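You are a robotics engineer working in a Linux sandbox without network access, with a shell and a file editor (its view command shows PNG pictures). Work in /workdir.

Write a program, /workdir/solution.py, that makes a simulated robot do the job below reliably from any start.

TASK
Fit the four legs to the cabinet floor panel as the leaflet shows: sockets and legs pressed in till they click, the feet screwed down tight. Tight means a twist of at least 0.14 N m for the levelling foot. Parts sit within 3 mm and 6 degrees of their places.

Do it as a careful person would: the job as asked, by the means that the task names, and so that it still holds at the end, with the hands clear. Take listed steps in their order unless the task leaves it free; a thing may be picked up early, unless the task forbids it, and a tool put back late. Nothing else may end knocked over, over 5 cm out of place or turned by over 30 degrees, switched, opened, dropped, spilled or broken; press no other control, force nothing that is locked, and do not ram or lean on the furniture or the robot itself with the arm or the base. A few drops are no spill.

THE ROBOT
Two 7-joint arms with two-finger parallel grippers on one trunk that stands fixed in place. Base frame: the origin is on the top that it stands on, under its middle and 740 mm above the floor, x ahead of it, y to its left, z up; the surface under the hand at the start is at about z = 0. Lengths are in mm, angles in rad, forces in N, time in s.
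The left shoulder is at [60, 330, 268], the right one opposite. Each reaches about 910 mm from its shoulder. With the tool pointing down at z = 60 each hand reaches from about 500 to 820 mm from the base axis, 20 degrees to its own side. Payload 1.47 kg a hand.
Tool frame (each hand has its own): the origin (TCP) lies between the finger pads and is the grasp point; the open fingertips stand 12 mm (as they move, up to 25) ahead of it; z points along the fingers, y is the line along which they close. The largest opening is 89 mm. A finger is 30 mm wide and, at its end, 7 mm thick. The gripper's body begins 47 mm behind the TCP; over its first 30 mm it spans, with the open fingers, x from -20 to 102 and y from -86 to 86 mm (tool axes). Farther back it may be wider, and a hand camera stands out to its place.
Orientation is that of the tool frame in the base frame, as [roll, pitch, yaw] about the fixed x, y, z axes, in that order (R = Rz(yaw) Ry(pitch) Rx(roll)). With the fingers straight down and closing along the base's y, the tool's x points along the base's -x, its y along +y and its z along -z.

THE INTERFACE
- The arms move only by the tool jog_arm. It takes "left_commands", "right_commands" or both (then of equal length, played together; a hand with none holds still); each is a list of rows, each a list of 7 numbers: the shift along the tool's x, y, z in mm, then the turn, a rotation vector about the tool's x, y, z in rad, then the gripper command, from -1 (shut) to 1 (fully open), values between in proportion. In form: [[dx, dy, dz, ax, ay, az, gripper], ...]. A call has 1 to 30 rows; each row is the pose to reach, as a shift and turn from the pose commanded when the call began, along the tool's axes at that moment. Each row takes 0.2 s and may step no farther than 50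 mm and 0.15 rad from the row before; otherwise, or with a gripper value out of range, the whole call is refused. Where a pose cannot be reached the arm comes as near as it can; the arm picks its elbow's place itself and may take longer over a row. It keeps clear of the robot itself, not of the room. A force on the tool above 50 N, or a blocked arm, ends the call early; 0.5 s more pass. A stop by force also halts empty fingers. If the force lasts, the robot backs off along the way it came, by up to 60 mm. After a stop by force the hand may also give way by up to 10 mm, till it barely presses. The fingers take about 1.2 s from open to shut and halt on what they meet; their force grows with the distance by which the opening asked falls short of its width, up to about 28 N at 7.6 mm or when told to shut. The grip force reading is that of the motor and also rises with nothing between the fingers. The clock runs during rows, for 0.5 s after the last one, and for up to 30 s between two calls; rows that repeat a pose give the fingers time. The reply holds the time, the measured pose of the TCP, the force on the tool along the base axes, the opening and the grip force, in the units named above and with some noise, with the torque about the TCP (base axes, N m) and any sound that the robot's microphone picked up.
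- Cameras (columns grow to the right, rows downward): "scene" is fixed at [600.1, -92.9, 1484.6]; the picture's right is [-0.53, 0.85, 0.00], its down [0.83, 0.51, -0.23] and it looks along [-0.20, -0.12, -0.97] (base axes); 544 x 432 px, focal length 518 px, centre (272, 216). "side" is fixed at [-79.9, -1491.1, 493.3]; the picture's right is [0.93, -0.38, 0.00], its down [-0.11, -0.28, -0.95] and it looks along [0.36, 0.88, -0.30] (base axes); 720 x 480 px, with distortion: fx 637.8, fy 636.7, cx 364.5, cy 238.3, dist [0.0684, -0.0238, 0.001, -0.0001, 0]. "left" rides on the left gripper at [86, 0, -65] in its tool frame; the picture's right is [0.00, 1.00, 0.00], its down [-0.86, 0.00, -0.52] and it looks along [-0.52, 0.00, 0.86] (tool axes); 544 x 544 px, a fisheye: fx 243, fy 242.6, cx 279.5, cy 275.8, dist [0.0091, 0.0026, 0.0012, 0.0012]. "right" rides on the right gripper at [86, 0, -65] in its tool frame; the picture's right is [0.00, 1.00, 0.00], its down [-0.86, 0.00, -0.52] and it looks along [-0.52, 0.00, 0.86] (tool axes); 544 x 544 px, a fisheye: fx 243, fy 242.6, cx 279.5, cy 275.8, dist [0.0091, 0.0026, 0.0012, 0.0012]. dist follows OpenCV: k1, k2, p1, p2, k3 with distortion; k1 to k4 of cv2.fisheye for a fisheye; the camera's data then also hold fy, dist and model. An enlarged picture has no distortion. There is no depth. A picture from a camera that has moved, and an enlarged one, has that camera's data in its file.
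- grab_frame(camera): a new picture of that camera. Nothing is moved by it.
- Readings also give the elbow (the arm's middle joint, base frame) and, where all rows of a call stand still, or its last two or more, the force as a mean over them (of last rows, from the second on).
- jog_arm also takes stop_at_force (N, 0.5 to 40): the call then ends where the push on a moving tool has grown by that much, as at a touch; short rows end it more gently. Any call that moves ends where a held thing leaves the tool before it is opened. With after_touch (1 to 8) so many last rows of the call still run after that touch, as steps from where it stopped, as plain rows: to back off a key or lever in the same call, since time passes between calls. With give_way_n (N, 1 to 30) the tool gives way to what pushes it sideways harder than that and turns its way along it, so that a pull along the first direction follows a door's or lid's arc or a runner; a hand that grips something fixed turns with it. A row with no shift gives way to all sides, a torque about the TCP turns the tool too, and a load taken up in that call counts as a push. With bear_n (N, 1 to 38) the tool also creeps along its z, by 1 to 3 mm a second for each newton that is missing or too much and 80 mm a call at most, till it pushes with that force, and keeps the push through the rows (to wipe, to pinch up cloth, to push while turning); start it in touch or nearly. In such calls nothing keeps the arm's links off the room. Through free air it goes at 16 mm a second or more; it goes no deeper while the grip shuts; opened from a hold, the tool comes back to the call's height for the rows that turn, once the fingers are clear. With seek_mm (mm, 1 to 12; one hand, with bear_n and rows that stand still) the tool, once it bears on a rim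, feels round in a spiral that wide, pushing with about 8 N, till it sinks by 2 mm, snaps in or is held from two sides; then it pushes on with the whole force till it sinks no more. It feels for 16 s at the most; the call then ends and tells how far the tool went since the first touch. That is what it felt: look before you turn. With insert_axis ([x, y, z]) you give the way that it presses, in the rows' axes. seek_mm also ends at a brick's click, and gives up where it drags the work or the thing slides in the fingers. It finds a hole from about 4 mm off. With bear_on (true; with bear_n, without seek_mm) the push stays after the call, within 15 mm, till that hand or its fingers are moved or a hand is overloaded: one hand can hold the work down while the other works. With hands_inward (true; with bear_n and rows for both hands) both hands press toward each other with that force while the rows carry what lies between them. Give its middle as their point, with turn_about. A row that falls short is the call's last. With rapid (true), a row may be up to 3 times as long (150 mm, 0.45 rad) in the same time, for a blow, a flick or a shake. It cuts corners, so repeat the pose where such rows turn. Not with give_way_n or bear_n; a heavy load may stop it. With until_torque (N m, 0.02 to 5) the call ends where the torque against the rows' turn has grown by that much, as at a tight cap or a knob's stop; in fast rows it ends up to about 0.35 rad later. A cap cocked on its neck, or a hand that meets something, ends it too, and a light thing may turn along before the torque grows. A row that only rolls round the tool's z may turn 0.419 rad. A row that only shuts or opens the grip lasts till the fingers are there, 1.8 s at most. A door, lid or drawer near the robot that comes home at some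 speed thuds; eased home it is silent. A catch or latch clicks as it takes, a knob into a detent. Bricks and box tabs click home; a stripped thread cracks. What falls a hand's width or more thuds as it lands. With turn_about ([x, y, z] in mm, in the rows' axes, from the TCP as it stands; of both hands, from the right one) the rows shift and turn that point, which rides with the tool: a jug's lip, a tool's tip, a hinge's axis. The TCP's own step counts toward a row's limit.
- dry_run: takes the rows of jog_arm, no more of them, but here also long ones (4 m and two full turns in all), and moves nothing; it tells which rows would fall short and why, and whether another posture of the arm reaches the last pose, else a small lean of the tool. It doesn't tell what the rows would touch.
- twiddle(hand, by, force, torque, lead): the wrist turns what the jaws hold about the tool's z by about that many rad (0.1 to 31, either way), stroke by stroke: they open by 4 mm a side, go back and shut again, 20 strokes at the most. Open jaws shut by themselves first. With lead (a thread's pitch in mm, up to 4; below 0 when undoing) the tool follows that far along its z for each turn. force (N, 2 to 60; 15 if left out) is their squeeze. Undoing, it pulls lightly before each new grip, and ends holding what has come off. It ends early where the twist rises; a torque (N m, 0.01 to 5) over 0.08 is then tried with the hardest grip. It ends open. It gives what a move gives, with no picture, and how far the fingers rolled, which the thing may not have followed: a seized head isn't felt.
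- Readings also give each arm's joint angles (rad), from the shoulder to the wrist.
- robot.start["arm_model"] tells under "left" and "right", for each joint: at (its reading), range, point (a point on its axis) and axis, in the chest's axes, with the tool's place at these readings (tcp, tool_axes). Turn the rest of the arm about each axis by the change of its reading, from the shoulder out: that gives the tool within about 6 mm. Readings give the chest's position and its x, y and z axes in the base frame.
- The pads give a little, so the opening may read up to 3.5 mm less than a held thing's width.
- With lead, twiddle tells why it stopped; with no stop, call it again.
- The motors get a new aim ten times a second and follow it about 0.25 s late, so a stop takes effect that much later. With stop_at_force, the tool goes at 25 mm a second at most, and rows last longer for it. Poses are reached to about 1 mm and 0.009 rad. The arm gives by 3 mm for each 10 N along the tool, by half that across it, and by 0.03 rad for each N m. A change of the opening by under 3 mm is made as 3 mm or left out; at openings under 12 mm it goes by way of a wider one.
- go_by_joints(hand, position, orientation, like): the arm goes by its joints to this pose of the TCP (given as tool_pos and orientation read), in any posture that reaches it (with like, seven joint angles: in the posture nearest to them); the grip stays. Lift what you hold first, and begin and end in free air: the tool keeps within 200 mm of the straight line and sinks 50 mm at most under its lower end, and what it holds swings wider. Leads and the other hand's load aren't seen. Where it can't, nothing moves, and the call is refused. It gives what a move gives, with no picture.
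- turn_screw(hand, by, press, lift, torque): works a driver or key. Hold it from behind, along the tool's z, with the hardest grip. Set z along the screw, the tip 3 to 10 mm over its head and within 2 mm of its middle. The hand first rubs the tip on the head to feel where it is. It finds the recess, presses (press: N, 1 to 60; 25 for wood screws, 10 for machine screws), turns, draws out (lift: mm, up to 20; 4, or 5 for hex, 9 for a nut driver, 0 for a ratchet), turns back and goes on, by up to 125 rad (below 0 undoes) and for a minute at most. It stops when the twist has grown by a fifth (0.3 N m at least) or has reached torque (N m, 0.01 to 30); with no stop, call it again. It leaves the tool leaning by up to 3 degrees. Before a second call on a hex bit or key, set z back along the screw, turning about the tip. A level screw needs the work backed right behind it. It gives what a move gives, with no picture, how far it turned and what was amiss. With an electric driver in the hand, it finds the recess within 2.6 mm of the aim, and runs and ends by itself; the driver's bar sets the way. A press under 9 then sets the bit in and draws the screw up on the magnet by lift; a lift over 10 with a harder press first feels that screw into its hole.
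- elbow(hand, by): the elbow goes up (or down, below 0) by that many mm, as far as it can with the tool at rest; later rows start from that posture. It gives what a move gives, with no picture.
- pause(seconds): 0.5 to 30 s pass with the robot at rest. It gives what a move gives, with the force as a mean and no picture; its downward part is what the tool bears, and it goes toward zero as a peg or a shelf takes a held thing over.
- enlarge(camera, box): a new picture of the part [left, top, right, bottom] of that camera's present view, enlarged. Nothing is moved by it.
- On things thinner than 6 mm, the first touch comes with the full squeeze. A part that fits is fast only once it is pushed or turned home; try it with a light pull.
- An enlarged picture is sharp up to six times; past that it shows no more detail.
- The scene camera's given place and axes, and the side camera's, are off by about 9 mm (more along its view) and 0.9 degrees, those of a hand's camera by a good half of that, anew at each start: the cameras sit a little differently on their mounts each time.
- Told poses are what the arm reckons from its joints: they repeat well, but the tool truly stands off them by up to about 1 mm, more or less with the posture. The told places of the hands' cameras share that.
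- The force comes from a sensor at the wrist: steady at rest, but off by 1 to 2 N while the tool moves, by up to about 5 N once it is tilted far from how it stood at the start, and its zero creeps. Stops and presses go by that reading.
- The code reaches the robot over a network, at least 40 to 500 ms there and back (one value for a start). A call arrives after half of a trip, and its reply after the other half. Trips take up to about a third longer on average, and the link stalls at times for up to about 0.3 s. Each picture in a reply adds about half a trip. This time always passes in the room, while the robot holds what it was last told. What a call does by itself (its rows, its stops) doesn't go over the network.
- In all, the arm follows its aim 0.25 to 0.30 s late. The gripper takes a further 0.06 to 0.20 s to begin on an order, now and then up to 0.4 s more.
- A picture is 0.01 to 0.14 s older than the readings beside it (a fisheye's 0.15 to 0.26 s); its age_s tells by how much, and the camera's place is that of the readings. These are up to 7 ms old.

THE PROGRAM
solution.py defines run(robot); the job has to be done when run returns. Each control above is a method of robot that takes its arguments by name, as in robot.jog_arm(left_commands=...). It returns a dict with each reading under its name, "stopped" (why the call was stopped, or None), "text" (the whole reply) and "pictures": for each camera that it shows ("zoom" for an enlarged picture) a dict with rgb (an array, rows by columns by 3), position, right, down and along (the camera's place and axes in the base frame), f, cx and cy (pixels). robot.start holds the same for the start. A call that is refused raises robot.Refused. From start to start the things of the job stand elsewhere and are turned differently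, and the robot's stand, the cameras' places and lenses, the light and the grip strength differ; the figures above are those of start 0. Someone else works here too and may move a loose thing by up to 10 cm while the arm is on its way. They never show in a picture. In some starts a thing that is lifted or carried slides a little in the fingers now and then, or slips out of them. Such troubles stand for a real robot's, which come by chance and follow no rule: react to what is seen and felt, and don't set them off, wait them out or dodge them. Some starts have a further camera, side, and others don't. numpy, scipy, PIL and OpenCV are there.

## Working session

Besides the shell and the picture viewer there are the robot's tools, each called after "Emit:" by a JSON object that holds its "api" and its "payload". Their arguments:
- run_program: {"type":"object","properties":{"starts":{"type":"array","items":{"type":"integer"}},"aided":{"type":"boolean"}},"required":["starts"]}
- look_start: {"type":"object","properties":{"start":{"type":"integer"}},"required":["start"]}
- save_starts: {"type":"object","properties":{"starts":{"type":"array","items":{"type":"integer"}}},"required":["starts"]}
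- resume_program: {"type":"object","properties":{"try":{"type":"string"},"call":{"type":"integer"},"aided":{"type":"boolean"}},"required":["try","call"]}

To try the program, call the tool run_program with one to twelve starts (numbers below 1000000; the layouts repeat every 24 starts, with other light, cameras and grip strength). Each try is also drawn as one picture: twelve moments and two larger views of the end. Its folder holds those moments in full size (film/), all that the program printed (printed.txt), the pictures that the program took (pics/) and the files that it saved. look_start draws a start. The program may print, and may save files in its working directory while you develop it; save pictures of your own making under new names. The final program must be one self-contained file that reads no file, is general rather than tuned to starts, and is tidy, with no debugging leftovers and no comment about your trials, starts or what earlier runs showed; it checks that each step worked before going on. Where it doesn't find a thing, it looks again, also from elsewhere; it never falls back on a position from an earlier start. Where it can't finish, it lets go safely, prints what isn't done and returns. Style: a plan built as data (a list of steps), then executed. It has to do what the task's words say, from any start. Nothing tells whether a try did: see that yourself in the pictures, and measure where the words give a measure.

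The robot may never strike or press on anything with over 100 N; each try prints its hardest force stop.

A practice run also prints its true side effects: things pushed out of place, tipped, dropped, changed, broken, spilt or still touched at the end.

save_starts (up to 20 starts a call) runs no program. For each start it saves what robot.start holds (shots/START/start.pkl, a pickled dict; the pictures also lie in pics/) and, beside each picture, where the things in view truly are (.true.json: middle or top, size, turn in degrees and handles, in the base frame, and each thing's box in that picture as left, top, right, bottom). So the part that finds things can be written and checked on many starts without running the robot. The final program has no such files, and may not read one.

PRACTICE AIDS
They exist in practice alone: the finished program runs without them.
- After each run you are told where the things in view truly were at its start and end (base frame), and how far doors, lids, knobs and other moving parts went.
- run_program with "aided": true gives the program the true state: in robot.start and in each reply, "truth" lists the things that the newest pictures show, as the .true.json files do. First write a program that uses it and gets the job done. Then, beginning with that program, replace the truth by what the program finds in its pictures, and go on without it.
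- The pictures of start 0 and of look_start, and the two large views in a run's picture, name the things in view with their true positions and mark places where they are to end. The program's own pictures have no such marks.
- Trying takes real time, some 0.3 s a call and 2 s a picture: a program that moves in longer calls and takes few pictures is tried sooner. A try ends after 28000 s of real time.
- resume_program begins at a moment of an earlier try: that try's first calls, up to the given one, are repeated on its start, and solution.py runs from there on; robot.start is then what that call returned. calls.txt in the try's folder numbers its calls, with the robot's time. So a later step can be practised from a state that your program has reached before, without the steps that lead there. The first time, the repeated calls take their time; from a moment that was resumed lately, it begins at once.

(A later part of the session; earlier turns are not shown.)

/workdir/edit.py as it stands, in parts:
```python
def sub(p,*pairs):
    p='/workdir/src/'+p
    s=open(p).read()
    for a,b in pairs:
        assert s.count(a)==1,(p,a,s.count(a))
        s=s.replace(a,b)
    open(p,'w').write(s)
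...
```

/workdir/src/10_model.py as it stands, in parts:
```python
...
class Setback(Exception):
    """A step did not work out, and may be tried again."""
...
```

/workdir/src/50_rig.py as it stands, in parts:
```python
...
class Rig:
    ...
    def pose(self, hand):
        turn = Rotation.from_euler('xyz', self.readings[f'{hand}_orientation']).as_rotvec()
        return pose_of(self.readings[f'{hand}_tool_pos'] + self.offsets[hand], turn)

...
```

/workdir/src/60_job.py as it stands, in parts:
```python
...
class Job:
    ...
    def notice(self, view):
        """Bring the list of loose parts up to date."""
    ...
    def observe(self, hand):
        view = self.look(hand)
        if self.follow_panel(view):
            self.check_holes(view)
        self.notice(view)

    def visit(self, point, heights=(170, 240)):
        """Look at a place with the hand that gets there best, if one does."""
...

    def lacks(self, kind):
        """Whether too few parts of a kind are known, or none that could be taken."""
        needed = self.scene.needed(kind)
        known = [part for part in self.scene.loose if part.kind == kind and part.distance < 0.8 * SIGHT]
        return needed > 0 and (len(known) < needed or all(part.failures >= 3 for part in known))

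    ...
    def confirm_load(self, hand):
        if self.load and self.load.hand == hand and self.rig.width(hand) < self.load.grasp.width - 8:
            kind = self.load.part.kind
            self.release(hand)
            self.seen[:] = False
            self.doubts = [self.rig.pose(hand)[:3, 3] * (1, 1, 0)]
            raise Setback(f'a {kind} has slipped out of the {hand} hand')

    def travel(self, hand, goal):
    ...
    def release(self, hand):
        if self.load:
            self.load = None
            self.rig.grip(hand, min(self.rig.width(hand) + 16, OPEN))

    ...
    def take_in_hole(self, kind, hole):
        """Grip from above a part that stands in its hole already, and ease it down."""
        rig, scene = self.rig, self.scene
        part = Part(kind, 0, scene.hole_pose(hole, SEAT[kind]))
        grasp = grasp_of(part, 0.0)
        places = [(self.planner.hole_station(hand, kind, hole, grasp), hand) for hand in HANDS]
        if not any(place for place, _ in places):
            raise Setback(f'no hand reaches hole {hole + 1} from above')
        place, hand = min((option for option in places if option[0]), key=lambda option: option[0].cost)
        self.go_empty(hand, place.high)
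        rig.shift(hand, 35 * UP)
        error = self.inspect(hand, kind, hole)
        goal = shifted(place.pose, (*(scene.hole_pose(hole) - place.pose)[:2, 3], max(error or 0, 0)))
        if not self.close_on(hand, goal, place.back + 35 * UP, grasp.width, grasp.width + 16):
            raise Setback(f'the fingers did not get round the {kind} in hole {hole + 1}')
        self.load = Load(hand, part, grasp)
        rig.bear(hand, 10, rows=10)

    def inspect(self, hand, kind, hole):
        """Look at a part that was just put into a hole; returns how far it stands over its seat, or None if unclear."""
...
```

```bash
cd /workdir; cp -r src src_ctx8; python3 - <<'E'
from edit import *
sub('60_job.py',
("""            self.release(hand)
            self.seen[:] = False
            self.doubts = [self.rig.pose(hand)[:3, 3] * (1, 1, 0)]
            raise Setback(f'a {kind} has slipped out of the {hand} hand')
""","""            self.release(hand)
            self.note_loss(hand)
            raise Setback(f'a {kind} has slipped out of the {hand} hand')
"""),
("""    def lacks(self, kind):
""","""    def note_loss(self, hand):
        \"\"\"A part has gone astray: the search for it starts afresh, under the hand that lost it.\"\"\"
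        self.seen[:] = False
        self.doubts = [self.rig.pose(hand)[:3, 3] * (1, 1, 0)]

    def lacks(self, kind):
"""),
("""grasp.width + 16):
            raise Setback(f'the fingers did not get round the {kind} in hole {hole + 1}')
""","""grasp.width + 16):
            scene.fitted[hole].remove(kind)
            self.note_loss(hand)
            self.observe(hand)
            raise Setback(f'the fingers did not get round the {kind} in hole {hole + 1}')
"""),
("""        self.notice(view)
        if kind not in scene.fitted[hole]:
            raise Setback""","""        else:
            self.note_loss(hand)
        self.notice(view)
        if kind not in scene.fitted[hole]:
            raise Setback"""),
)
E
cat src/10_model.py
```

```text
"""Fit four sockets, four legs and four levelling feet to a cabinet floor panel.

The hand cameras find the bench, the leaflet, the panel and the parts, and are
calibrated on the panel. Arm moves are planned against that model. Lengths are
in mm, angles in rad; a pose is a 4 x 4 matrix in the base frame.
"""

import itertools
from collections import namedtuple
from contextlib import suppress
from functools import lru_cache

import cv2
import numpy as np
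from scipy import ndimage
from scipy.optimize import linear_sum_assignment
from scipy.spatial.transform import Rotation

# ---------------------------------------------------------------- the things

BENCH = (1400.0, 900.0)
LEAFLET = (420.0, 193.0, 265.0)
PANEL = (450.0, 264.0, 18.0)
HOLES = np.array([[175.0, 85, 18], [-175, 85, 18], [-175, -85, 18], [175, -85, 18]])
HOLE_RADIUS = 10.0

# A part is a stack of cylinders (from, to, radius) along its own z, which
# points up once it is fitted.
SHAPES = {
    'socket': ((0, 12, 9.75), (12, 17, 29.0), (17, 44, 20.8)),
    'leg': ((0, 75.5, 16.3), (75.5, 101, 14.3), (101, 105, 13.0)),
    'foot': ((0, 28, 19.5), (28, 40, 28.5)),
}
CLUTTER = ((0, 70, 55.0),)      # room taken up by a thing that is no part of the job
# Elevations of that axis at which a part can rest; the usual one comes first.
RESTS = {
    'socket': np.radians([90, -90, -17.5, 58]),
    'leg': np.radians([0, 90, -90]),
    'foot': np.radians([90, -90, 17.8]),
}
# Held from its upper end, then from its lower end: the width between the pads
# and the place along the axis that the fingertips reach.
GRIPS = {
    'socket': ((42.0, 20.0), (58.0, 26.0)),
    'leg': ((32.5, 38.0), (32.5, 72.0)),
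    'foot': ((57.0, 17.0), (39.0, 25.0)),
}
# Height of a part's lower end over the bench: at first touch, and when home.
ENTRY = {'socket': 18.0, 'leg': 50.0, 'foot': 128.0}
SEAT = {'socket': 6.0, 'leg': 23.0, 'foot': 101.0}
THREAD_START = 110.0
THREAD_PITCH = 3.0
TIGHT = 0.22        # N m

UP = np.array([0.0, 0.0, 1.0])


class Setback(Exception):
    """A step did not work out, and may be tried again."""


class NoWay(Setback):
    """An arm finds no clear way to a posture."""


# ------------------------------------------------------------------ geometry

def pose_of(position=(0, 0, 0), turn=(0, 0, 0)):
    """The pose with this position and this rotation vector."""
    pose = np.eye(4)
    pose[:3, :3] = cv2.Rodrigues(np.array(turn, float))[0]
    pose[:3, 3] = position
    return pose


def flat_pose(x, y, yaw):
    return pose_of((x, y, 0), (0, 0, yaw))


def inverse(pose):
    return np.linalg.inv(pose)


def apply(pose, points):
    return np.asarray(points, float) @ pose[:3, :3].T + pose[:3, 3]


def shifted(pose, shift):
    return pose_of(shift) @ pose


def turn_of(matrix):
    return Rotation.from_matrix(matrix[:3, :3]).as_rotvec()


def yaw_of(pose):
    """Heading of a pose whose y axis is level."""
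    return np.arctan2(-pose[0, 1], pose[1, 1])


def length(vectors):
    return np.linalg.norm(vectors, axis=-1)


def level(heading):
    return np.array([np.cos(heading), np.sin(heading), 0])


def upright(pose, way):
    """The pose, turned on the spot as little as will make its z axis point this way."""
    lean = np.cross(pose[:3, 2], way)
    turned = pose_of(turn=lean / np.sinc(np.arcsin(length(lean)) / np.pi)) @ pose
    turned[:3, 3] = pose[:3, 3]
    return turned


def axis_turns(axis, angles):
    """Rotation matrices about coordinate axis 0, 1 or 2."""
    i, j = (axis + 1) % 3, (axis + 2) % 3
    turns = np.zeros(np.shape(angles) + (3, 3))
    turns[..., axis, axis] = 1
    turns[..., i, i] = turns[..., j, j] = np.cos(angles)
    turns[..., j, i] = np.sin(angles)
    turns[..., i, j] = -turns[..., j, i]
    return turns


def resting_pose(kind, rest, xy, yaw, floor):
    """Pose of a part that rests on a level surface with its middle over xy."""
    elevation = RESTS[kind][rest]
    low = min(end * np.sin(elevation) - radius * np.cos(elevation)
              for *ends, radius in SHAPES[kind] for end in ends)
    back = SHAPES[kind][-1][1] / 2 * np.cos(elevation)
    return flat_pose(*xy, yaw) @ pose_of((-back, 0, floor - low), (0, np.pi / 2 - elevation, 0))


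class Part:
    """A loose part; distance is that from which it was seen, lengthened where it was seen poorly."""

    def __init__(self, kind, rest, pose, distance=0.0):
        self.kind, self.rest, self.pose, self.distance = kind, rest, pose, distance
        self.shape = SHAPES[kind]
        self.failures = 0

    @property
    def middle(self):
        return apply(self.pose, (0, 0, self.shape[-1][1] / 2))

    @property
    def standing(self):
        return abs(self.pose[2, 2]) > 0.99

    def is_like(self, other):
        return self.kind == other.kind and self.pose[:3, 2] @ other.pose[:3, 2] > 0.8

    def overlaps(self, other):
        """Whether two sightings take up the same room, and so are of the same part."""
        a, b = (part_spheres(part.shape, part.pose) for part in (self, other))
        return (length(a[:, None, :3] - b[:, :3]) < 0.7 * (a[:, 3:] + b[:, 3])).any()


# ----------------------------------------------------------------- the robot

HANDS = ('left', 'right')
OTHER = {'left': 'right', 'right': 'left'}
OPEN = 89.0
# The model is that of the right arm; the left arm is its mirror image.
MIRROR = {'left': np.array([1.0, -1, 1]), 'right': np.ones(3)}
SHOULDER = np.array([60.0, -330, 268])
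OFFSETS = np.array([[0, 0, 0], [0, 0, 0], [0, -293, 0], [52.5, 0, 0],
                    [77.5, -342.5, 0], [0, 0, 0], [76, 97, 0]])
TWISTS = axis_turns(0, np.array([0, -1, 1, 1, 1, 1, -1]) * np.pi / 2)
SENSE = np.array([1, 1, 1, -1, 1, 1, 1])
ZERO = np.array([0, 0, 0, np.pi, 0, 0, 0])
TOOL_LENGTH = 149.8
CAMERA = pose_of((86, 0, -65), (0, -0.5427, 0)) @ flat_pose(0, 0, np.pi / 2)
LOWER = np.array([-3.054, -2.025, -3.054, -0.052, -3.054, -1.658, -3.054])
UPPER = np.array([3.054, 2.059, 3.054, 3.159, 3.054, 3.107, 3.054])

# Capsules (link, end, end, radius) around the links.
LINKS = (
    (0, (0, 0, -110), (0, 0, 0), 52), (0, (0, 0, 0), (0, 45, 0), 52),
    (1, (0, 0, 85), (0, -115, 85), 52), (1, (0, -120, 85), (0, -120, 0), 50),
    (1, (0, -120, 0), (0, -210, 0), 47),
    (2, (0, 0, -90), (52, 0, 0), 48), (2, (52, 0, 0), (52, -30, 0), 45),
    (3, (0, 0, 70), (77, -60, 70), 44), (3, (77, -70, 70), (77, -70, 0), 42),
    (3, (77, -70, 0), (77, -170, 0), 41),
    (4, (0, 0, -170), (0, 60, -70), 35), (4, (0, 62, -70), (0, 62, 0), 38),
    (5, (0, 0, -30), (0, 0, 10), 42), (5, (0, 0, 10), (76, -15, 0), 42),
    (5, (76, -20, 0), (76, 70, 0), 42),
    (6, (0, 0, -30), (0, 0, 20), 42),
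)
# Cylinders (end, end, radius) of the camera mast and of the right arm's base.
MAST = (
    ((0, 0, 0), (0, 0, 58), 50), ((0, 0, 58), (0, 0, 90), 33),
    ((-90, -15, 96), (70, -15, 96), 14), ((-90, 15, 96), (70, 15, 96), 14),
    ((-88, 0, 84), (-88, 0, 125), 34), ((-8, 0, 105), (-175, 0, 720), 22),
    ((-175, 0, 700), (-175, 0, 870), 24), ((-130, -75, 820), (-130, 75, 820), 60),
)
BASE = (
    ((60, -330, 0), (60, -330, 14), 64), ((60, -330, 0), (60, -330, 170), 50),
    ((60, -330, 40), (-35, -330, 40), 32),
)
OWN_BERTH = 13.0    # the robot will not come nearer to its own arms


def shoulder(hand):
    return SHOULDER * MIRROR[hand]


def mirrored(hand, pose):
    flip = np.append(MIRROR[hand], 1)
    return pose * flip * flip[:, None]


def link_frames(joints):
    """Axes and origins of the seven links and the tool, for any batch of postures."""
    spins = axis_turns(2, np.asarray(joints) * SENSE + ZERO)
    axes, origin = np.eye(3), np.zeros(spins.shape[:-3] + (3,)) + SHOULDER
    all_axes, origins = [], []
    for i in range(7):
        origin = origin + axes @ OFFSETS[i]
        axes = axes @ TWISTS[i] @ spins[..., i, :, :]
        all_axes.append(axes)
        origins.append(origin)
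    return (np.stack(all_axes + [axes], -3),
            np.stack(origins + [origin + TOOL_LENGTH * axes[..., 2]], -2))


def tool_pose(hand, joints):
    axes, origins = link_frames(joints)
    pose = np.eye(4)
    pose[:3, :3], pose[:3, 3] = axes[7], origins[7]
    return mirrored(hand, pose)


def jacobian(axes, origins):
    """Tool speed for each joint's; shifts are in units of 300 mm."""
    spin = axes[..., :7, :, 2] * SENSE[:, None]
    shift = np.cross(spin, origins[..., 7:, :] - origins[..., :7, :]) / 300
    return np.swapaxes(np.concatenate([shift, spin], -1), -1, -2)


def postures(hand, pose, spare=0.08):
    """Postures that reach a pose, solved in closed form for many last joint angles."""
    pose = mirrored(hand, pose)
    t7 = np.arange(-2.96, 2.97, 0.08)
    wrist = pose[:3, :3] @ axis_turns(2, -t7) @ TWISTS[6].T
    span = pose[:3, 3] - TOOL_LENGTH * pose[:3, 2] - wrist @ OFFSETS[6] - SHOULDER
    upper, crank, knee, fore = -OFFSETS[2, 1], OFFSETS[3, 0], OFFSETS[4, 0], -OFFSETS[4, 1]
    m, n = crank * knee - upper * fore, crank * fore + upper * knee
    found = []
    with np.errstate(invalid='ignore', divide='ignore'):
        excess = (span ** 2).sum(1) - upper ** 2 - crank ** 2 - knee ** 2 - fore ** 2
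        t4 = np.arctan2(n, m) - np.arccos(excess / 2 / np.hypot(m, n))
        c, s = np.cos(t4)[:, None], np.sin(t4)[:, None]
        a, b = crank + knee * c + fore * s, upper + knee * s - fore * c
        dx, dy = (span * wrist[..., 0]).sum(1), (span * wrist[..., 1]).sum(1)
        for bend in (1, -1):
            t6 = np.arctan2(dx, dy) + bend * np.arccos((a * s - b * c)[:, 0] / np.hypot(dx, dy))
            z5 = wrist[..., 0] * np.sin(t6)[:, None] + wrist[..., 1] * np.cos(t6)[:, None]
            x3 = (c * span + b * z5) / (a * c + b * s)
            z3 = (s * span - a * z5) / (a * c + b * s)
            y3 = np.cross(z3, x3)
            t5 = np.arctan2((wrist[..., 2] * (c * x3 + s * z3)).sum(1), (wrist[..., 2] * y3).sum(1))
            t6 = (t6 + np.pi) % (2 * np.pi) - np.pi
            for k in (1, -1):
                t1, t2 = np.arctan2(k * z3[:, 1], k * z3[:, 0]), k * np.arccos(z3[:, 2])
                t3 = np.arctan2(k * y3[:, 2], -k * x3[:, 2])
                found.append((np.stack([t1, t2, t3, t4, t5, t6, t7], 1) - ZERO) * SENSE)
    found = np.concatenate(found)
    return found[((found > LOWER + spare) & (found < UPPER - spare)).all(1)]


def follow(hand, joints, goal, steps=4):
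    """Postures along the straight line to a pose with the least joint motion, or None."""
    start = mirrored(hand, tool_pose(hand, joints))
    goal = mirrored(hand, goal)
    turn = turn_of(goal[:3, :3] @ start[:3, :3].T)
    way = [np.asarray(joints, float)]
    for share in np.arange(1, steps + 1) / steps:
        position = start[:3, 3] + share * (goal[:3, 3] - start[:3, 3])
        facing = pose_of(turn=turn * share)[:3, :3] @ start[:3, :3]
        joints = way[-1]
        for _ in range(6):
            axes, origins = link_frames(joints)
            error = np.append((position - origins[7]) / 300, np.cross(axes[7].T, facing.T).sum(0) / 2)
            if length(error) < 1e-3:
                break
            rates = jacobian(axes, origins)
            joints = joints + rates.T @ np.linalg.solve(rates @ rates.T + 1e-4 * np.eye(6), error)
        else:
            return None
        if (joints < LOWER + 0.03).any() or (joints > UPPER - 0.03).any():
            return None
        way.append(joints)
    return np.array(way)


def beads(start, end, radius):
    """Spheres (x, y, z, radius) that fill a capsule."""
    count = 1 + int(np.ceil(length(np.subtract(end, start)) / radius))
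    return np.c_[np.linspace(start, end, count), np.full(count, radius)]


def fingertip(opening):
    """How far the fingertips stand ahead of the TCP."""
    return np.interp(opening, (33, 42, 58, 75, 89), (24.5, 23.5, 21.5, 17.5, 12))


@lru_cache(maxsize=None)
def hand_spheres(opening):
    """Spheres that fill the gripper and its camera, in the tool frame."""
    tip, pad = fingertip(opening), opening / 2
    knuckle = (0, np.interp(opening, (0, 33, 58, 89), (42, 57, 67, 77)),
               np.interp(opening, (0, 33, 58, 89), (-42, -48, -55, -68)))
    half = np.concatenate([
        beads((-12, pad + 4, tip - 4), (12, pad + 4, tip - 4), 4.5)[::2],
        *(beads((-9, pad + 7, tip - back), (9, pad + 7, tip - back), 7.5)[::3] for back in (12, 23, 34)),
        beads((0, pad + 12, tip - 45), knuckle, 12), beads(knuckle, (0, 45, -82), 12)[1:],
        [(x, y, -60, 16) for x in (-10, 10) for y in (12, 36)], [(0, 24, -90, 32), (0, 10, -120, 39)]])
    middle = [(-40, 0, -100, 23), (91, 0, -77, 22), (68, 0, -99, 11), (48, 0, -112, 11)]
    return np.concatenate([half, half * (1, -1, 1, 1), middle])


def part_spheres(shape, pose):
    """Spheres that fill a part."""
    spheres = []
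    for low, high, radius in shape:
        size = min(radius, max((high - low) / 2, 6))
        if size > 0.6 * radius:
            inset = min(radius, (high - low) / 2)
            spheres += list(beads((0, 0, low + inset), (0, 0, high - inset), radius))
        else:
            spheres += [((radius - size) * np.cos(a), (radius - size) * np.sin(a), (low + high) / 2, size)
                        for a in np.arange(10) * np.pi / 5]
    spheres = np.array(spheres, float)
    return np.c_[apply(pose, spheres[:, :3]), spheres[:, 3]]


class Body:
    """Spheres that fill one arm, its hand and the load in it."""

    def __init__(self, hand, opening=OPEN, load=None):
        groups = [(link, beads(*capsule)) for link, *capsule in LINKS]
        groups.append((7, hand_spheres(round(opening))))
        if load is not None:
            groups.append((7, load))
        self.hand, self.loaded = hand, load is not None
        self.link = np.concatenate([np.full(len(spheres), link) for link, spheres in groups])
        spheres = np.concatenate([spheres for _, spheres in groups])
        self.local, self.radius = spheres[:, :3], spheres[:, 3]

    def centres(self, joints):
        axes, origins = link_frames(joints)
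        return MIRROR[self.hand] * np.concatenate(
            [self.local[self.link == i] @ np.swapaxes(axes[..., i, :, :], -1, -2) + origins[..., i, None, :]
             for i in range(8)], -2)

    def spheres(self, joints):
        return np.c_[self.centres(joints), self.radius]

    def own_gap(self, centres):
        """The least gap between the two halves of the arm."""
        gaps = []
        for far, near in ((self.link >= 5, self.link <= 2), (self.link == 4, self.link <= 1)):
            a, b = centres[:, far], centres[:, near]
            square = (a * a).sum(2)[:, :, None] + (b * b).sum(2)[:, None] - 2 * a @ np.swapaxes(b, 1, 2)
            gaps.append((np.sqrt(np.abs(square)) - self.radius[far, None] - self.radius[near]).min((1, 2)))
        return np.minimum(*gaps)

    def gaps(self, solids, joints, berth=OWN_BERTH):
        """For each posture, the least gap around the arm and that around the hand."""
        centres = self.centres(joints)
        moving = self.link > 0
        gaps = solids.distance(centres[:, moving]) - self.radius[moving]
        in_hand = self.link[moving] == 7
        return np.minimum(gaps[:, ~in_hand].min(1), self.own_gap(centres) - berth), gaps[:, in_hand].min(1)


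# ----------------------------------------------------------------- the scene

def planes(pose, rows):
    """A convex solid as six planes (normal, offset), given in the frame of a pose."""
    rows = np.array(list(rows) + [rows[0]] * (6 - len(rows)), float)
    rows /= length(rows[:, :3])[:, None]
    normals = rows[:, :3] @ pose[:3, :3].T
    return np.c_[normals, rows[:, 3] + normals @ pose[:3, 3]]


def cylinders_of(shape, pose):
    return [(apply(pose, (0, 0, low)), apply(pose, (0, 0, high)), radius) for low, high, radius in shape]


def fixed_cylinders(mast_berth=0.0, base_berth=0.0):
    return ([(start, end, radius + mast_berth) for start, end, radius in MAST]
            + [(MIRROR[hand] * start, MIRROR[hand] * end, radius + base_berth)
               for hand in HANDS for start, end, radius in BASE])


class Solids:
    """Convex solids, cylinders and spheres to keep clear of."""

    def __init__(self, convex, cylinders, spheres):
        self.planes = np.concatenate(convex).astype(np.float32)
        starts, ends, radii = (np.array(column, np.float32) for column in zip(*cylinders))
        self.middles, self.radii = (starts + ends) / 2, radii
        self.halves = length(ends - starts) / 2
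        self.axes = (ends - starts) / (2 * self.halves[:, None])
        self.spheres = spheres.astype(np.float32)

    def distance(self, points, reach=120.0):
        """Distance of each point from the nearest solid; exact only within reach."""
        shape = points.shape[:-1]
        points = points.reshape(-1, 3).astype(np.float32)
        low, high = points.min(0) - reach, points.max(0) + reach
        sides = self.planes[:, :3] @ points.T - self.planes[:, 3:]
        least = sides.reshape(-1, 6, len(points)).max(1).min(0)

        def squares(centres):
            return np.abs((centres * centres).sum(1)[:, None] + (points * points).sum(1) - 2 * centres @ points.T)

        size = (self.halves + self.radii)[:, None]
        near = ((self.middles + size > low) & (self.middles - size < high)).all(1)
        if near.any():
            along = self.axes[near] @ points.T - (self.axes[near] * self.middles[near]).sum(1)[:, None]
            out = np.sqrt(np.abs(squares(self.middles[near]) - along ** 2)) - self.radii[near, None]
            over = np.abs(along) - self.halves[near, None]
            gaps = np.where((out > 0) & (over > 0), np.sqrt(out * out + over * over), np.maximum(out, over))
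            least = np.minimum(least, gaps.min(0))
        near = ((self.spheres[:, :3] > low - 50) & (self.spheres[:, :3] < high + 50)).all(1)
        if near.any():
            gaps = np.sqrt(squares(self.spheres[near, :3])) - self.spheres[near, 3:]
            least = np.minimum(least, gaps.min(0))
        return least.reshape(shape)


class Scene:
    """What is known of the room. The y axes of bench and leaflet point to the wall."""

    def __init__(self):
        self.bench = self.leaflet = self.panel = None
        self.loose = []
        self.clutter = []
        self.fitted = [[] for _ in HOLES]

    def hole_pose(self, hole, height=0.0):
        return self.panel @ pose_of((*HOLES[hole, :2], height))

    def needed(self, kind):
        return sum(kind not in fitted for fitted in self.fitted)

    def stack(self, hole):
        """The shape of what stands out of a hole."""
        return tuple((max(low + SEAT[kind], PANEL[2]), high + SEAT[kind], radius)
                     for kind in self.fitted[hole] for low, high, radius in SHAPES[kind]
                     if high + SEAT[kind] > PANEL[2])

    def inset(self, thing, size, points):
        """How far points lie inside the outline of the bench or the panel."""
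        local = apply(inverse(thing), points)[..., :2]
        return (np.array(size[:2]) / 2 - np.abs(local)).min(-1)

    def floor(self, point):
        return PANEL[2] if self.inset(self.panel, PANEL, point) > 0 else 0.0

    def leaflet_corners(self):
        width, depth, height = LEAFLET
        return apply(self.leaflet, [(side * width / 2, y, z) for side in (-1, 1)
                                    for y, z in ((-depth / 2, 0), (depth / 2, 0), (30, height))])

    def solids(self, spheres=np.zeros((0, 4)), skip_part=None, skip_hole=None):
        end, wall = BENCH[0] / 2, BENCH[1] / 2
        width, depth, height = LEAFLET
        convex = [
            planes(np.eye(4), [(0, 0, 1, 0)]),
            planes(self.bench, [(0, -1, 0, 25 - wall)]),
            # The shelf on the wall, with its brackets.
            planes(self.bench, [(0, -1, 0, 300 - wall), (0, -0.72, -1, -0.72 * wall - 520)]),
            # Whatever stands beyond the ends of the bench.
            planes(self.bench, [(-1, 0, 0, -end - 200), (0, 0, 1, 520)]),
            planes(self.bench, [(1, 0, 0, -end - 200), (0, 0, 1, 520)]),
            planes(self.leaflet, [(1, 0, 0, width / 2 + 12), (-1, 0, 0, width / 2 + 12), (0, 0, 1, height + 10),
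                                  (0, -1, 0.46, depth / 2 + 12), (0, 1, 0, depth / 2 + 12)]),
            planes(self.panel, [(1, 0, 0, PANEL[0] / 2), (-1, 0, 0, PANEL[0] / 2), (0, 1, 0, PANEL[1] / 2),
                                (0, -1, 0, PANEL[1] / 2), (0, 0, 1, PANEL[2])]),
        ]
        cylinders = fixed_cylinders(4, OWN_BERTH)
        for xy in self.clutter:
            cylinders += cylinders_of(CLUTTER, flat_pose(*xy, 0))
        for part in self.loose:
            if part is not skip_part:
                cylinders += cylinders_of(part.shape, part.pose)
        for hole in range(len(HOLES)):
            if hole != skip_hole:
                cylinders += cylinders_of(self.stack(hole), self.hole_pose(hole))
        return Solids(convex, cylinders, spheres)
```

```bash
cd /workdir; cat src/40_plan.py
```

```text
# ------------------------------------------------------------------ planning

PAD = 16.0          # half the width of a finger pad
HOVER = 100.0       # the hand comes straight down from this far above its work
STROKE = 2.0        # the longest turn of the hand with one grip on a foot
SHORT_STROKE = 0.38
RUN_UP = 7.0        # the fingers come down this far behind a part that they are to push
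GRIP_ANGLES = np.radians(np.arange(-165, 181, 15))
SPINS = np.radians(np.arange(0, 360, 15))
LEVERS = np.array([800, 750, 500, 500, 260, 260, 130])
# A search for a way: the gap to keep, the tool's greatest height, whether loads stay over the bench, the tries.
Effort = namedtuple('Effort', 'margin ceiling over_bench samples')
EFFORTS = (Effort(28, 450, True, 60), Effort(18, 520, True, 400), Effort(14, 1200, False, 900),
           Effort(9, 1200, False, 900))
# A place to work: the tool's pose there, the way back from it, and the postures at both ends of that.
Station = namedtuple('Station', 'cost pose back low high')
# A way to hold a part: its pose in the tool frame, and the width between the pads.
Grasp = namedtuple('Grasp', 'angle pose width')
# A way to carry a part; spot is its pose at a stop on the way, or None for the hole.
Transfer = namedtuple('Transfer', 'cost hand part grasp opening pick place spot')
# A way to move a part that cannot be gripped: the hand's shift, from beside the part or bearing on it.
Nudge = namedtuple('Nudge', 'cost hand part opening pick shift bearing')


def grasp_of(part, angle):
    """Pads across the part's axis; at angle 0 the fingers point along it, from its upper end."""
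    sine, cosine = np.sin(angle), np.cos(angle)
    from_below = cosine < -0.3
    width, stop = GRIPS[part.kind][int(from_below)]
    tip = fingertip(width)
    overlap = 12.5 if part.kind == 'leg' and not part.standing else PAD
    axis = np.array([sine, 0, -cosine])
    across = np.array([cosine * (1 if angle >= 0 else -1), 0, abs(sine)])
    along = (PAD if from_below else -PAD) * abs(sine) - tip * cosine - stop
    origin = across * (PAD * abs(cosine) + tip * abs(sine) - overlap) + axis * along
    return Grasp(angle, pose_of(origin, (0, np.pi - angle, 0)), width)


def tool_poses(pose, grasp, skews=(0,)):
    """Poses of the tool that hold a part at this pose, with the pads upright."""
    spins = SPINS if abs(pose[2, 2]) > 0.99 else (0, np.pi)
    poses = [pose @ flat_pose(0, 0, spin) @ inverse(grasp.pose) for spin in spins]
    return [shifted(flat_pose(0, 0, skew) @ shifted(tool, -tool[:3, 3]), tool[:3, 3])
            for tool in poses if tool[2, 2] < 0.02 for skew in skews]


def pushing_poses(part, way, floor):
    """Poses of the shut hand with the fingertips just over a floor, behind a part that is to go this way."""
    spheres, fingers = part_spheres(part.shape, part.pose), hand_spheres(0)
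    behind = part.middle + way * ((spheres[:, :3] - part.middle) @ way - spheres[:, 3]).min()
    poses = []
    for lean, side, spin in itertools.product((0, 0.5, 0.9), (0, -0.6, 0.6), SPINS[::6]):
        pose = (flat_pose(0, 0, np.arctan2(way[1], way[0])) @ pose_of(turn=(side, -lean, 0))
                @ flat_pose(0, 0, spin) @ pose_of(turn=(0, np.pi, 0)) @ pose_of(-fingertip(0) * UP))
        centres = apply(pose, fingers[:, :3])
        bottoms, fronts = centres[:, 2] - fingers[:, 3], centres @ way + fingers[:, 3]
        if length(centres[np.argmin(bottoms)]) < PAD:
            place = behind - (fronts[centres[:, 2] < 40].max() + RUN_UP) * way
            poses.append(shifted(pose, (*place[:2], floor + 3 - bottoms.min())))
    return poses


def folded(swing, last_joint=0.0):
    """A posture with the hand drawn in and pointing down."""
    return np.array([swing, -0.8, 0, 2.45, 0, 1.49, last_joint])


def hemmed(hand, points):
    """From 0 to 1: how far an arm has to swing past the mast, or round behind itself, to come to these points."""
    way = points * MIRROR[hand] - SHOULDER
    return np.clip((np.abs(np.arctan2(way[..., 1], way[..., 0]) + 0.45) - 1.85) / 0.3, 0, 1)


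def strain(joints):
    """How awkward postures are: near a limit, twisted or short of freedom."""
    spare = np.minimum(joints - LOWER, UPPER - joints)
    rates = jacobian(*link_frames(joints))
    freedom = np.sqrt(np.abs(np.linalg.det(rates @ np.swapaxes(rates, -1, -2))))
    return (np.exp(-spare / 0.2).sum(-1) + 0.15 * joints[..., 2] ** 2 + 0.1 * joints[..., 4] ** 2
            + 0.6 * np.maximum(-joints[..., 5], 0) + np.maximum(np.abs(joints[..., 0]) - 2, 0)
            + 0.08 / (freedom + 0.03))


class Planner:
    """Finds grasps, viewpoints and ways for one arm while the other stays parked."""

    def __init__(self, scene, rig):
        self.scene, self.rig = scene, rig
        self.random = np.random.default_rng(1)
        self.parking = {hand: rig.joints(hand) for hand in HANDS}
        self.barred = {hand: [] for hand in HANDS}      # postures to which no way was found
        self.trails = {hand: [] for hand in HANDS}

    def solids(self, hand, parked=True, **skip):
        other = OTHER[hand]
        joints = self.parking[other] if parked else self.rig.joints(other)
        spheres = Body(other).spheres(joints)
        return self.scene.solids(spheres + (0, 0, 0, 8), **skip)

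    @staticmethod
    def hand_gaps(poses, backs, openings, solids):
        """For each pose, the dozen least gaps around the hand there and on its way back."""
        spheres = np.concatenate([hand_spheres(round(opening)) for opening in openings])
        points = np.array([apply(pose, spheres[:, :3]) for pose in poses])
        lifts = np.linspace(0, 1, 5 if np.any(backs) else 1)[:, None, None, None] * np.array(backs)[:, None]
        return np.sort((solids.distance(points + lifts) - spheres[:, 3]).min(0), 1)[:, :12]

    def rise_to_turn(self, hand):
        """How far a hand should rise to be turned once round, or None if there is no room for that."""
        joints, solids = self.rig.joints(hand), self.solids(hand, parked=False)
        tool = tool_pose(hand, joints)
        for height in (350, 320, 290):
            rise = max(height - tool[2, 3], 0)
            way = follow(hand, joints, shifted(tool, rise * UP))
            if way is not None:
                turned = np.tile(way[-1], (len(SPINS), 1))
                turned[:, 6] = SPINS - np.pi
                if np.minimum(*Body(hand).gaps(solids, turned)).min() > 12:
                    return rise
        return None

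    def choose_parking(self):
        """For each arm a folded posture far from the work; where the room has none, it keeps its first one."""
        solids = self.scene.solids()
        for hand in HANDS:
            joints = np.array([folded(swing) for swing in np.arange(0.6, -2.3, -0.1)])
            body = Body(hand)
            gap = np.minimum.accumulate(np.minimum(*body.gaps(solids, joints)))
            tips = body.centres(joints)[:, -1]
            room = np.minimum(length(tips - shoulder(OTHER[hand])), 850) + np.minimum(
                length((tips - self.scene.panel[:3, 3])[:, :2]), 450)
            if gap[0] > 10:
                self.parking[hand] = joints[np.argmax(room + 12 * np.minimum(gap, 45))]

    def station(self, hand, poses, openings, solids, rise=HOVER, slant=False, least_gap=1.5):
        """The easiest of these tool poses that the hand can come to, straight down or along its fingers; or None."""
        poses = [pose for pose in poses
                 if length(pose[:3, 3] - TOOL_LENGTH * pose[:3, 2] - shoulder(hand)) < 772]
        if not poses:
            return None
        backs = np.array([rise * (-1.3 * pose[:3, 2] if slant else UP) for pose in poses])
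        # The hand comes and leaves wide open.
        gaps = np.minimum(self.hand_gaps(poses, backs, openings, solids),
                          self.hand_gaps(map(shifted, poses, backs), 0 * backs, (OPEN,), solids))
        options = []
        for pose, back, gap in zip(poses, backs, gaps):
            joints = postures(hand, pose) if gap[0] > least_gap else []
            if len(joints):
                costs = strain(joints) + 0.03 * np.abs(joints - self.rig.joints(hand)).sum(1)
                costs += np.exp(-gap / 8).mean() + 1.5 * hemmed(hand, pose[:3, 3])
                for barred in self.barred[hand]:
                    miss = inverse(tool_pose(hand, barred)) @ shifted(pose, back)
                    same_pose = length(miss[:3, 3]) < 60 and length(turn_of(miss)) < 0.45
                    costs += 3 * ((np.abs(joints - barred)[:, :6].max(1) < 0.7) | same_pose)
                options += [(costs[i], pose, back, joints[i]) for i in np.argsort(costs)[:60]]
        options.sort(key=lambda option: option[0])
        body, best = Body(hand, max(openings)), None
        for first in range(0, min(len(options), 480), 40):
            batch = options[first:first + 40]
            if best and batch[0][0] > best.cost:
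                break
            gaps = body.gaps(solids, np.array([option[3] for option in batch]))[0]
            costs = np.array([option[0] for option in batch]) + np.exp(-np.maximum(gaps, 0) / 25)
            for i in [i for i in np.argsort(costs) if gaps[i] > 9][:6]:
                if best and costs[i] > best.cost:
                    break
                _, pose, back, joints = batch[i]
                way = follow(hand, joints, shifted(pose, back), 3)
                if way is not None and body.gaps(solids, way)[0].min() > 9:
                    best = Station(costs[i], pose, back, joints, way[-1])
        return best

    def pick_station(self, hand, part, grasp, skews=(0,)):
        """Where to take a part with this grasp, and how far to open for it."""
        solids = self.solids(hand, skip_part=part)
        poses = tool_poses(part.pose, grasp, skews)
        for play, slant, cost in ((10, False, 0), (4.5, False, 0.6), (6, True, 1)) if skews == (0,) else ((25, False, 0),):
            opening = min(grasp.width + 2 * play, OPEN)
            pick = self.station(hand, poses, (grasp.width, opening), solids, slant=slant)
            if pick:
                return pick._replace(cost=pick.cost + cost), opening
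        return None, None

    def hole_station(self, hand, kind, hole, grasp):
        """Where to hold a part home in a hole. A foot needs room for the hand to turn."""
        solids = self.solids(hand, skip_hole=hole)
        poses = tool_poses(self.scene.hole_pose(hole, SEAT[kind]), grasp)
        openings, rise = (grasp.width, grasp.width + 16), ENTRY[kind] - SEAT[kind] + 55
        place = self.station(hand, poses, openings, solids, rise)
        if not place or kind != 'foot':
            return place
        sectors = (self.station(hand, sector, openings, solids, rise) for sector in np.array_split(poses, 4))
        options = []
        for place in filter(None, itertools.chain([place], sectors)):
            stroke = self.stroke(hand, hole, place.low)[1]
            if stroke >= SHORT_STROKE:
                options.append(place._replace(cost=place.cost + STROKE - stroke + 2 * (stroke < 0.55)))
            if stroke > 0.8 * STROKE:
                break
        return min(options, key=lambda option: option.cost, default=None)

    def stroke(self, hand, hole, joints):
        """The last joint's angle at which a screwing stroke can begin, and how long that stroke can be."""
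        sense = MIRROR[hand][1]
        rolls = np.arange(-30, 31) / 10
        turned = np.tile(joints, (len(rolls), 1))
        turned[:, 6] = rolls * sense
        gaps = np.minimum(*Body(hand, 72).gaps(self.solids(hand, skip_hole=hole), turned, berth=-5))
        now = np.argmin(np.abs(turned[:, 6] - joints[6]))
        runs = ndimage.label(gaps > min(13, gaps[now] - 1))[0]
        clear = rolls[(runs == runs[now]) & (np.abs(rolls) < 2.25)]
        if len(clear) == 0:
            return joints[6], 0.0
        stroke = min(clear[-1] - clear[0], STROKE)
        return sense * np.clip(rolls[now] - stroke / 2, clear[0], clear[-1] - stroke), stroke

    def direct(self, part, hole, places, hands=HANDS):
        """The best way to fit a part without putting it down, or None; places caches stations."""
        best = None
        for hand, angle in itertools.product(hands, sorted(GRIP_ANGLES, key=lambda a: awkward(part.kind, a))):
            cost = awkward(part.kind, angle)
            grasp = grasp_of(part, angle)
            if cost > (best.cost - 1.0 if best else 9) or not tool_poses(part.pose, grasp):
                continue
            key = (hand, angle, part.standing)
            if key not in places:
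                places[key] = self.hole_station(hand, part.kind, hole, grasp)
            if not places[key] or (best and cost + places[key].cost > best.cost - 0.3):
                continue
            pick, opening = self.pick_station(hand, part, grasp)
            if pick and (not best or cost + pick.cost + places[key].cost < best.cost):
                best = Transfer(cost + pick.cost + places[key].cost, hand, part, grasp, opening, pick, places[key], None)
        return best

    def spots(self, part, hands):
        """Free places to put a part down, the handiest for these hands first."""
        scene = self.scene
        points = at_height(GRID[::3, ::3].reshape(-1, 2), 0)
        inset = scene.inset(scene.panel, PANEL, points)
        points[inset > 0, 2] = PANEL[2]
        points = points[(scene.inset(scene.bench, BENCH, points) > 130) & (np.abs(inset) > 75)]
        room = scene.solids(skip_part=part).distance(points + 100 * UP)
        others = [other.middle for other in scene.loose if other is not part] + list(apply(scene.panel, HOLES))
        apart = length(points[:, None, :2] - np.array(others)[:, :2]).min(1)
        costs = sum(((length((points - shoulder(hand))[:, :2]) - 420) / 200) ** 2 + 4 * hemmed(hand, points)
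                    for hand in hands)
        costs = costs + 3 * np.exp((90 - apart) / 40) + length(points - part.middle) / 1500
        chosen = []
        for i in np.argsort(costs):
            if room[i] > 85 and apart[i] > 95 and all(length(points[i] - point) > 120 for point in chosen):
                chosen.append(points[i])
                if len(chosen) == 3:
                    break
        return chosen

    def put_station(self, hand, part, grasp, spot):
        return self.station(hand, tool_poses(spot, grasp), (grasp.width, min(grasp.width + 16, OPEN)),
                            self.solids(hand, skip_part=part))

    def resting_options(self, kind, rest, point):
        standing = abs(np.sin(RESTS[kind][rest])) > 0.99
        return [resting_pose(kind, rest, point[:2], yaw, point[2]) for yaw in ([0] if standing else SPINS[::3])]

    def refuge(self, hand, part, grasp):
        """The best station to be rid of a load: on a free spot, or where it came from; or None."""
        spots = [spot for point in self.spots(part, [hand]) for rest in {0, part.rest}
                 for spot in self.resting_options(part.kind, rest, point)]
        places = [(self.put_station(hand, part, grasp, spot), spot) for spot in spots + [part.pose]]
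< truncated lines 269-283 >
...   picks.sort(key=lambda option: option[0])
        target = part.middle if hole is None else self.scene.hole_pose(hole)[:3, 3]
        finishers = [hand for (hand, *_), place in (places or {}).items() if place]
        finisher = min(finishers or HANDS, key=lambda hand: length(target - shoulder(hand)))
        # A part that cannot be set upright in one go is first laid on its side.
        for rest in (0, 2) if part.kind != 'leg' else (0, 1):
            best = None
            for cost, hand, grasp, opening, pick in picks:
                if best and cost > best.cost - 2:
                    break
                for point in self.spots(part, (hand, finisher)):
                    for spot in self.resting_options(part.kind, rest, point):
                        place = self.put_station(hand, part, grasp, spot)
                        if not place or (best and cost + place.cost > best.cost - 1):
                            continue
                        onward = self.onward(part, Part(part.kind, rest, spot), hole, places)
                        if onward < np.inf and (not best or cost + place.cost + onward < best.cost):
                            best = Transfer(cost + place.cost + onward, hand, part, grasp, opening, pick, place, spot)
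                    if best:
                        break
            if best:
                return best
        return None

    def by_rolling(self, part):
        """A way to lay the edges of the fingers on a lying leg that is too far off to be gripped, or None."""
        if part.kind != 'leg' or part.standing:
            return None
        width, along = GRIPS['leg'][0]
        point = apply(part.pose, along * UP)
        hand = min(HANDS, key=lambda hand: length(point - shoulder(hand)))
        outward = point - shoulder(hand)
        heading = np.arctan2(outward[1], outward[0])
        for overhang in (35, 25, 15, 8):
            poses = [pose_of(point, (0, 0, heading + skew)) @ pose_of(turn=(0, np.pi - tilt, 0))
                     @ pose_of((-PAD - width / 2, 0, overhang - fingertip(width)), (0, 0, np.pi))
                     for tilt in np.radians([58, 62, 66, 70]) for skew in (-0.1, 0, 0.1)]
            pick = self.station(hand, poses, (width,), self.solids(hand, skip_part=part))
            if pick:
                fingers = pick.pose[:3, 2]
                shift = -(fingers + fingers * (1, 1, 0) / length(fingers[:2])) * overhang
                return Nudge(pick.cost, hand, part, width, pick, shift, True)
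        return None

    def pushes(self, part):
        """Straight pushes that leave a part lying freer, as (how cramped it lies then, shift); the best first."""
        scene, solids = self.scene, self.scene.solids(skip_part=part)
        spheres = part_spheres(part.shape, shifted(part.pose, 5 * UP))
        around = np.array([reach * level(heading) for heading in SPINS[::3] for reach in (8, 16, 24, 32)])

        def gaps(shifts):
            return (solids.distance(spheres[:, :3] + shifts[:, None]) - spheres[:, 3]).min(1)

        def cramp(shift):
            point = part.middle + shift
            return (4 * (gaps(shift + around) < 0).mean() + 3 * np.exp(-solids.distance(point + 140 * UP) / 50)
                    + min(((length((point - shoulder(hand))[:2]) - 420) / 350) ** 4 + hemmed(hand, point)
                          for hand in HANDS))

        options = []
        for heading, reach in itertools.product(SPINS[::2 if part.standing else 6], (40, 70, 100)):
            shift = reach * level(yaw_of(part.pose) + heading)
            way, end = gaps(np.linspace(0, 1, 11)[:, None] * shift), part.middle + shift
            if (way.min() > min(way[0], 2) - 4 and scene.inset(scene.bench, BENCH, end) > 70
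                    and scene.floor(end + 0.3 * shift) == scene.floor(part.middle)):
                options.append((cramp(shift) + reach / 500, shift))
        return sorted((option for option in options if option[0] < cramp(np.zeros(3))), key=lambda option: option[0])

    def by_pushing(self, part):
        """A way to push a part out of a tight place with the shut fingers, or None."""
        hands = sorted(HANDS, key=lambda hand: length(part.middle - shoulder(hand)))
        floors = sorted({self.scene.floor(part.middle), PANEL[2]})
        for (cost, shift), floor, hand in itertools.product(self.pushes(part), floors, hands):
            way = shift / length(shift)
            poses, shift = pushing_poses(part, way, floor), shift + RUN_UP * way
            solids = self.solids(hand, skip_part=part)
            clear = self.hand_gaps(poses, [shift] * len(poses), (0,), solids)[:, 0] > 1.5
            for slant in (False, True):
                pick = self.station(hand, itertools.compress(poses, clear), (0,), self.solids(hand), slant=slant)
                joints = pick and follow(hand, pick.low, shifted(pick.pose, shift))
                if joints is not None and Body(hand, 0).gaps(solids, joints)[0].min() > 9:
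                    return Nudge(cost, hand, part, 0.0, pick, shift, False)
        return None

    def onward(self, part, moved, hole, places):
        """The cost of fitting a part once it has been moved; with no hole, any real change will do."""
        if hole is None:
            return 0 if moved.rest != part.rest or length(moved.middle - part.middle) > 60 else np.inf
        loose = self.scene.loose
        self.scene.loose = [other for other in loose if other is not part]
        transfer = self.direct(moved, hole, places)
        self.scene.loose = loose
        return transfer.cost if transfer else np.inf

    def transfer(self, kind, hole):
        """How to bring the most suitable loose part of a kind to a hole, or nearer to it."""
        scene = self.scene
        parts = [part for part in scene.loose if part.kind == kind]
        if not parts:
            raise Setback(f'no {kind} is to be seen')
        holes = [other for other in range(len(HOLES)) if kind not in scene.fitted[other]]

        def effort(part, other):
            ends = np.array([part.middle, scene.hole_pose(other)[:3, 3]])
            return length(ends[0] - ends[1]) / 1000 + min(
                (((length((ends - shoulder(hand))[:, :2]) - 420) / 250) ** 4).sum() for hand in HANDS)

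        efforts = np.array([[effort(part, other) for other in holes] for part in parts])
        ranks = efforts[:, holes.index(hole)].argsort().argsort() + 1.0
        for row, column in zip(*linear_sum_assignment(efforts)):
            ranks[row] *= holes[column] != hole
        ranks += [2.5 * part.failures + 12 * (part.distance > SIGHT) for part in parts]
        parts = [parts[i] for i in np.argsort(ranks)]
        places, found = {}, []
        for way, part in ((self.direct, parts[0]), (self.by_stop, parts[0]),
                          *itertools.product((self.direct, self.by_stop), parts[1:])):
            found += filter(None, [way(part, hole, places)])
            if found and (found[-1].cost < 4 or way == self.by_stop):
                break
        if found:
            return min(found, key=lambda transfer: transfer.cost)
        if places and not any(places.values()):
            raise Setback(f'no hand reaches hole {hole + 1}')
        return self.way_out(parts)

    def way_out(self, parts):
        """How to move one of these parts, or what lies in its way, where none can be taken as it lies."""
        neighbours = [other for other in self.scene.loose if other not in parts
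                      and any(length(other.middle - part.middle) < 110 for part in parts)]
        for way, part in (*itertools.product((self.by_stop, self.by_pushing, self.by_rolling), parts),
                          *itertools.product((self.by_stop, self.by_pushing), neighbours)):
            move = way(part)
            if move:
                return move
        raise Setback(f'no {parts[0].kind} can be got hold of')

    def viewpoint(self, hand, target, heights, headings=SPINS[::2]):
        """A station from which the hand's camera has a point in the clear part of its picture."""
        solids = self.solids(hand)
        mast = Solids([planes(np.eye(4), [(0, 0, 1, -1e3)])], fixed_cylinders(), np.zeros((0, 4)))
        for berth, pitches in itertools.product((40, 0), ((0.0, -0.35), (0.35,), (0.7,))):
            poses = []
            for height, heading, pitch in itertools.product(heights, headings, pitches):
                tool = pose_of((0, 0, height), (0, 0, heading)) @ pose_of(turn=(0, np.pi - pitch, 0))
                camera = tool @ CAMERA
                ray = camera[:3, :3] @ (0, -0.25, 1)
                eye = target - ray * (target[2] - camera[2, 3]) / ray[2]
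                if mast.distance(np.linspace(eye, target + 25 * ray, 12)).min() > berth:
                    poses.append(shifted(tool, eye - camera[:3, 3]))
            station = self.station(hand, poses, (OPEN,), solids, rise=0, least_gap=25)
            if station:
                return station
        return None

    def way(self, body, ends, solids, efforts, trail=()):
        """Postures that lead clear of everything from one end to the other, or None."""
        hand = body.hand
        # Ways that rise or fold the arm first are tried first; then ever wider ones, at random.
        vias = [follow(hand, joints, shifted(tool_pose(hand, joints), rise * UP), 3)
                for rise in (80, 170) for joints in ends]
        vias = [way[-1] for way in vias if way is not None]
        vias += [folded(np.arctan2(y, x), joints[6])
                 for joints, (x, y, _) in zip(ends, link_frames(ends)[1][:, 7] - SHOULDER)]
        for effort in efforts:
            share = self.random.random((effort.samples, 1))
            spread = np.linspace(0.25, 1.2, effort.samples)[:, None]
            samples = ends[0] * share + ends[1] * (1 - share) + spread * self.random.normal(size=(effort.samples, 7))
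            samples[:, 1:2] -= spread / 2
            space = FreeSpace(self.scene, body, solids, ends, effort)
            way = space.join([*vias, *np.clip(samples, LOWER + 0.15, UPPER - 0.15)], trail)
            if way:
                return way
        return None

    def is_handy(self, hand, goal):
        """Whether a roomy way leads from the parking posture to this one."""
        return bool(self.way(Body(hand), np.array([self.parking[hand], goal]), self.solids(hand), EFFORTS[:1]))

    def route(self, body, goal):
        """The way from the present posture to the goal; out of a tight place, it may go back the way it came."""
        hand = body.hand
        way = self.way(body, np.array([self.rig.joints(hand), goal]), self.solids(hand, parked=False), EFFORTS,
                       self.trails[hand][:-13:-1])
        if not way:
            self.barred[hand].append(goal)
            raise NoWay(f'the {hand} arm finds no clear way')
        self.trails[hand] += way
        return way


class FreeSpace:
    """The postures that an arm may pass on its way between two ends."""

    def __init__(self, scene, body, solids, ends, effort):
        self.scene, self.body, self.solids, self.ends, self.effort = scene, body, solids, ends, effort
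        self.end_gaps = self.clearance(ends)

    def clearance(self, joints):
        scene, tips = self.scene, link_frames(joints)[1][:, 7] * MIRROR[self.body.hand]
        gaps = [*self.body.gaps(self.solids, joints), tips[:, 2] - 70, 30 + (self.effort.ceiling - tips[:, 2]) / 2]
        if self.body.loaded and self.effort.over_bench:
            # What slips out has to land where it can be taken up again.
            gaps += [scene.inset(scene.bench, BENCH, tips) / 3, 20 - scene.inset(scene.leaflet, LEAFLET, tips) / 3]
        return np.minimum.reduce(gaps)

    def advance(self, start, goal):
        """The clear postures on the straight way, and whether they reach its end."""
        way = np.linspace(start, goal, int(np.abs(goal - start) @ LEVERS / 45) + 2)
        # The way may be as tight as its ends are, but only near them.
        need = (self.end_gaps - 3 + np.abs(way[:, None] - self.ends) @ LEVERS / 60).min(1).clip(max=self.effort.margin)
        for first in range(1, len(way), 16):
            tight = self.clearance(way[first:first + 16]) < need[first:first + 16]
            if tight.any():
                return way[:first + np.argmax(tight)], False
        return way, True

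    def join(self, samples, trail):
        """Grow a tree from either end toward the samples till they meet; returns the way, or None."""
        if self.advance(*self.ends)[1]:
            return list(self.ends)
        trees = [[[end]] for end in self.ends]
        for posture in trail:
            if not self.advance(trees[0][-1][-1], posture)[1]:
                break
            trees[0].append(trees[0][-1] + [posture])
        for number, target in enumerate(samples):
            for tree in trees if number % 2 == 0 else trees[::-1]:
                branch = tree[np.argmin(np.abs(np.array([branch[-1] for branch in tree]) - target) @ LEVERS)]
                way, reached = self.advance(branch[-1], target)
                target = way[-1 if reached else len(way) * 3 // 4]
                if reached or len(way) > 2:
                    tree.append(branch + [target])
                else:
                    break
            else:
                if reached:
                    return self.shorten(trees[0][-1] + trees[1][-1][-2::-1])
        return None

    def shorten(self, route):
        for parts in (1, 3, 3, 1):
            points = [route[0]] + [point for a, b in zip(route, route[1:]) for point in np.linspace(a, b, parts + 1)[1:]]
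            route, at = [points[0]], 0
            while at < len(points) - 1:
                at = next((i for i in range(len(points) - 1, at + 1, -1) if self.advance(points[at], points[i])[1]), at + 1)
                route.append(points[at])
            route.reverse()
        return route


def awkward(kind, angle):
    """How unsuited a grip angle is for putting a part home."""
    if kind == 'foot':
        return 0 if abs(angle) < 0.01 else np.inf
    if abs(angle) > 1.6:
        return np.inf
    if kind == 'socket':
        return 1.5 * abs(angle)
    # With the camera on its upper side, a leg hides its socket.
    return abs(abs(angle) - 0.85) * (1.2 if abs(angle) > 0.85 else 0.3) + 0.6 * (angle > 0)


def pieces(hand, start, goal):
    """Stops on a straight way through joint space, so close that the tool moves nearly straight between them."""
    tips = link_frames(np.linspace(start, goal, 9))[1][:, 7]
    bow = length(tips - np.linspace(tips[0], tips[-1], 9)).max()
    sag = min(tips[0, 2], tips[-1, 2]) - tips[:, 2].min()
    if bow < 130 and sag < 30 and (np.abs(goal - start) < (1.3, 1.3, 1.0, 1.3, 1.3, 1.3, 2.8)).all():
        return [goal]
    middle = (start + goal) / 2
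    return pieces(hand, start, middle) + pieces(hand, middle, goal)
```

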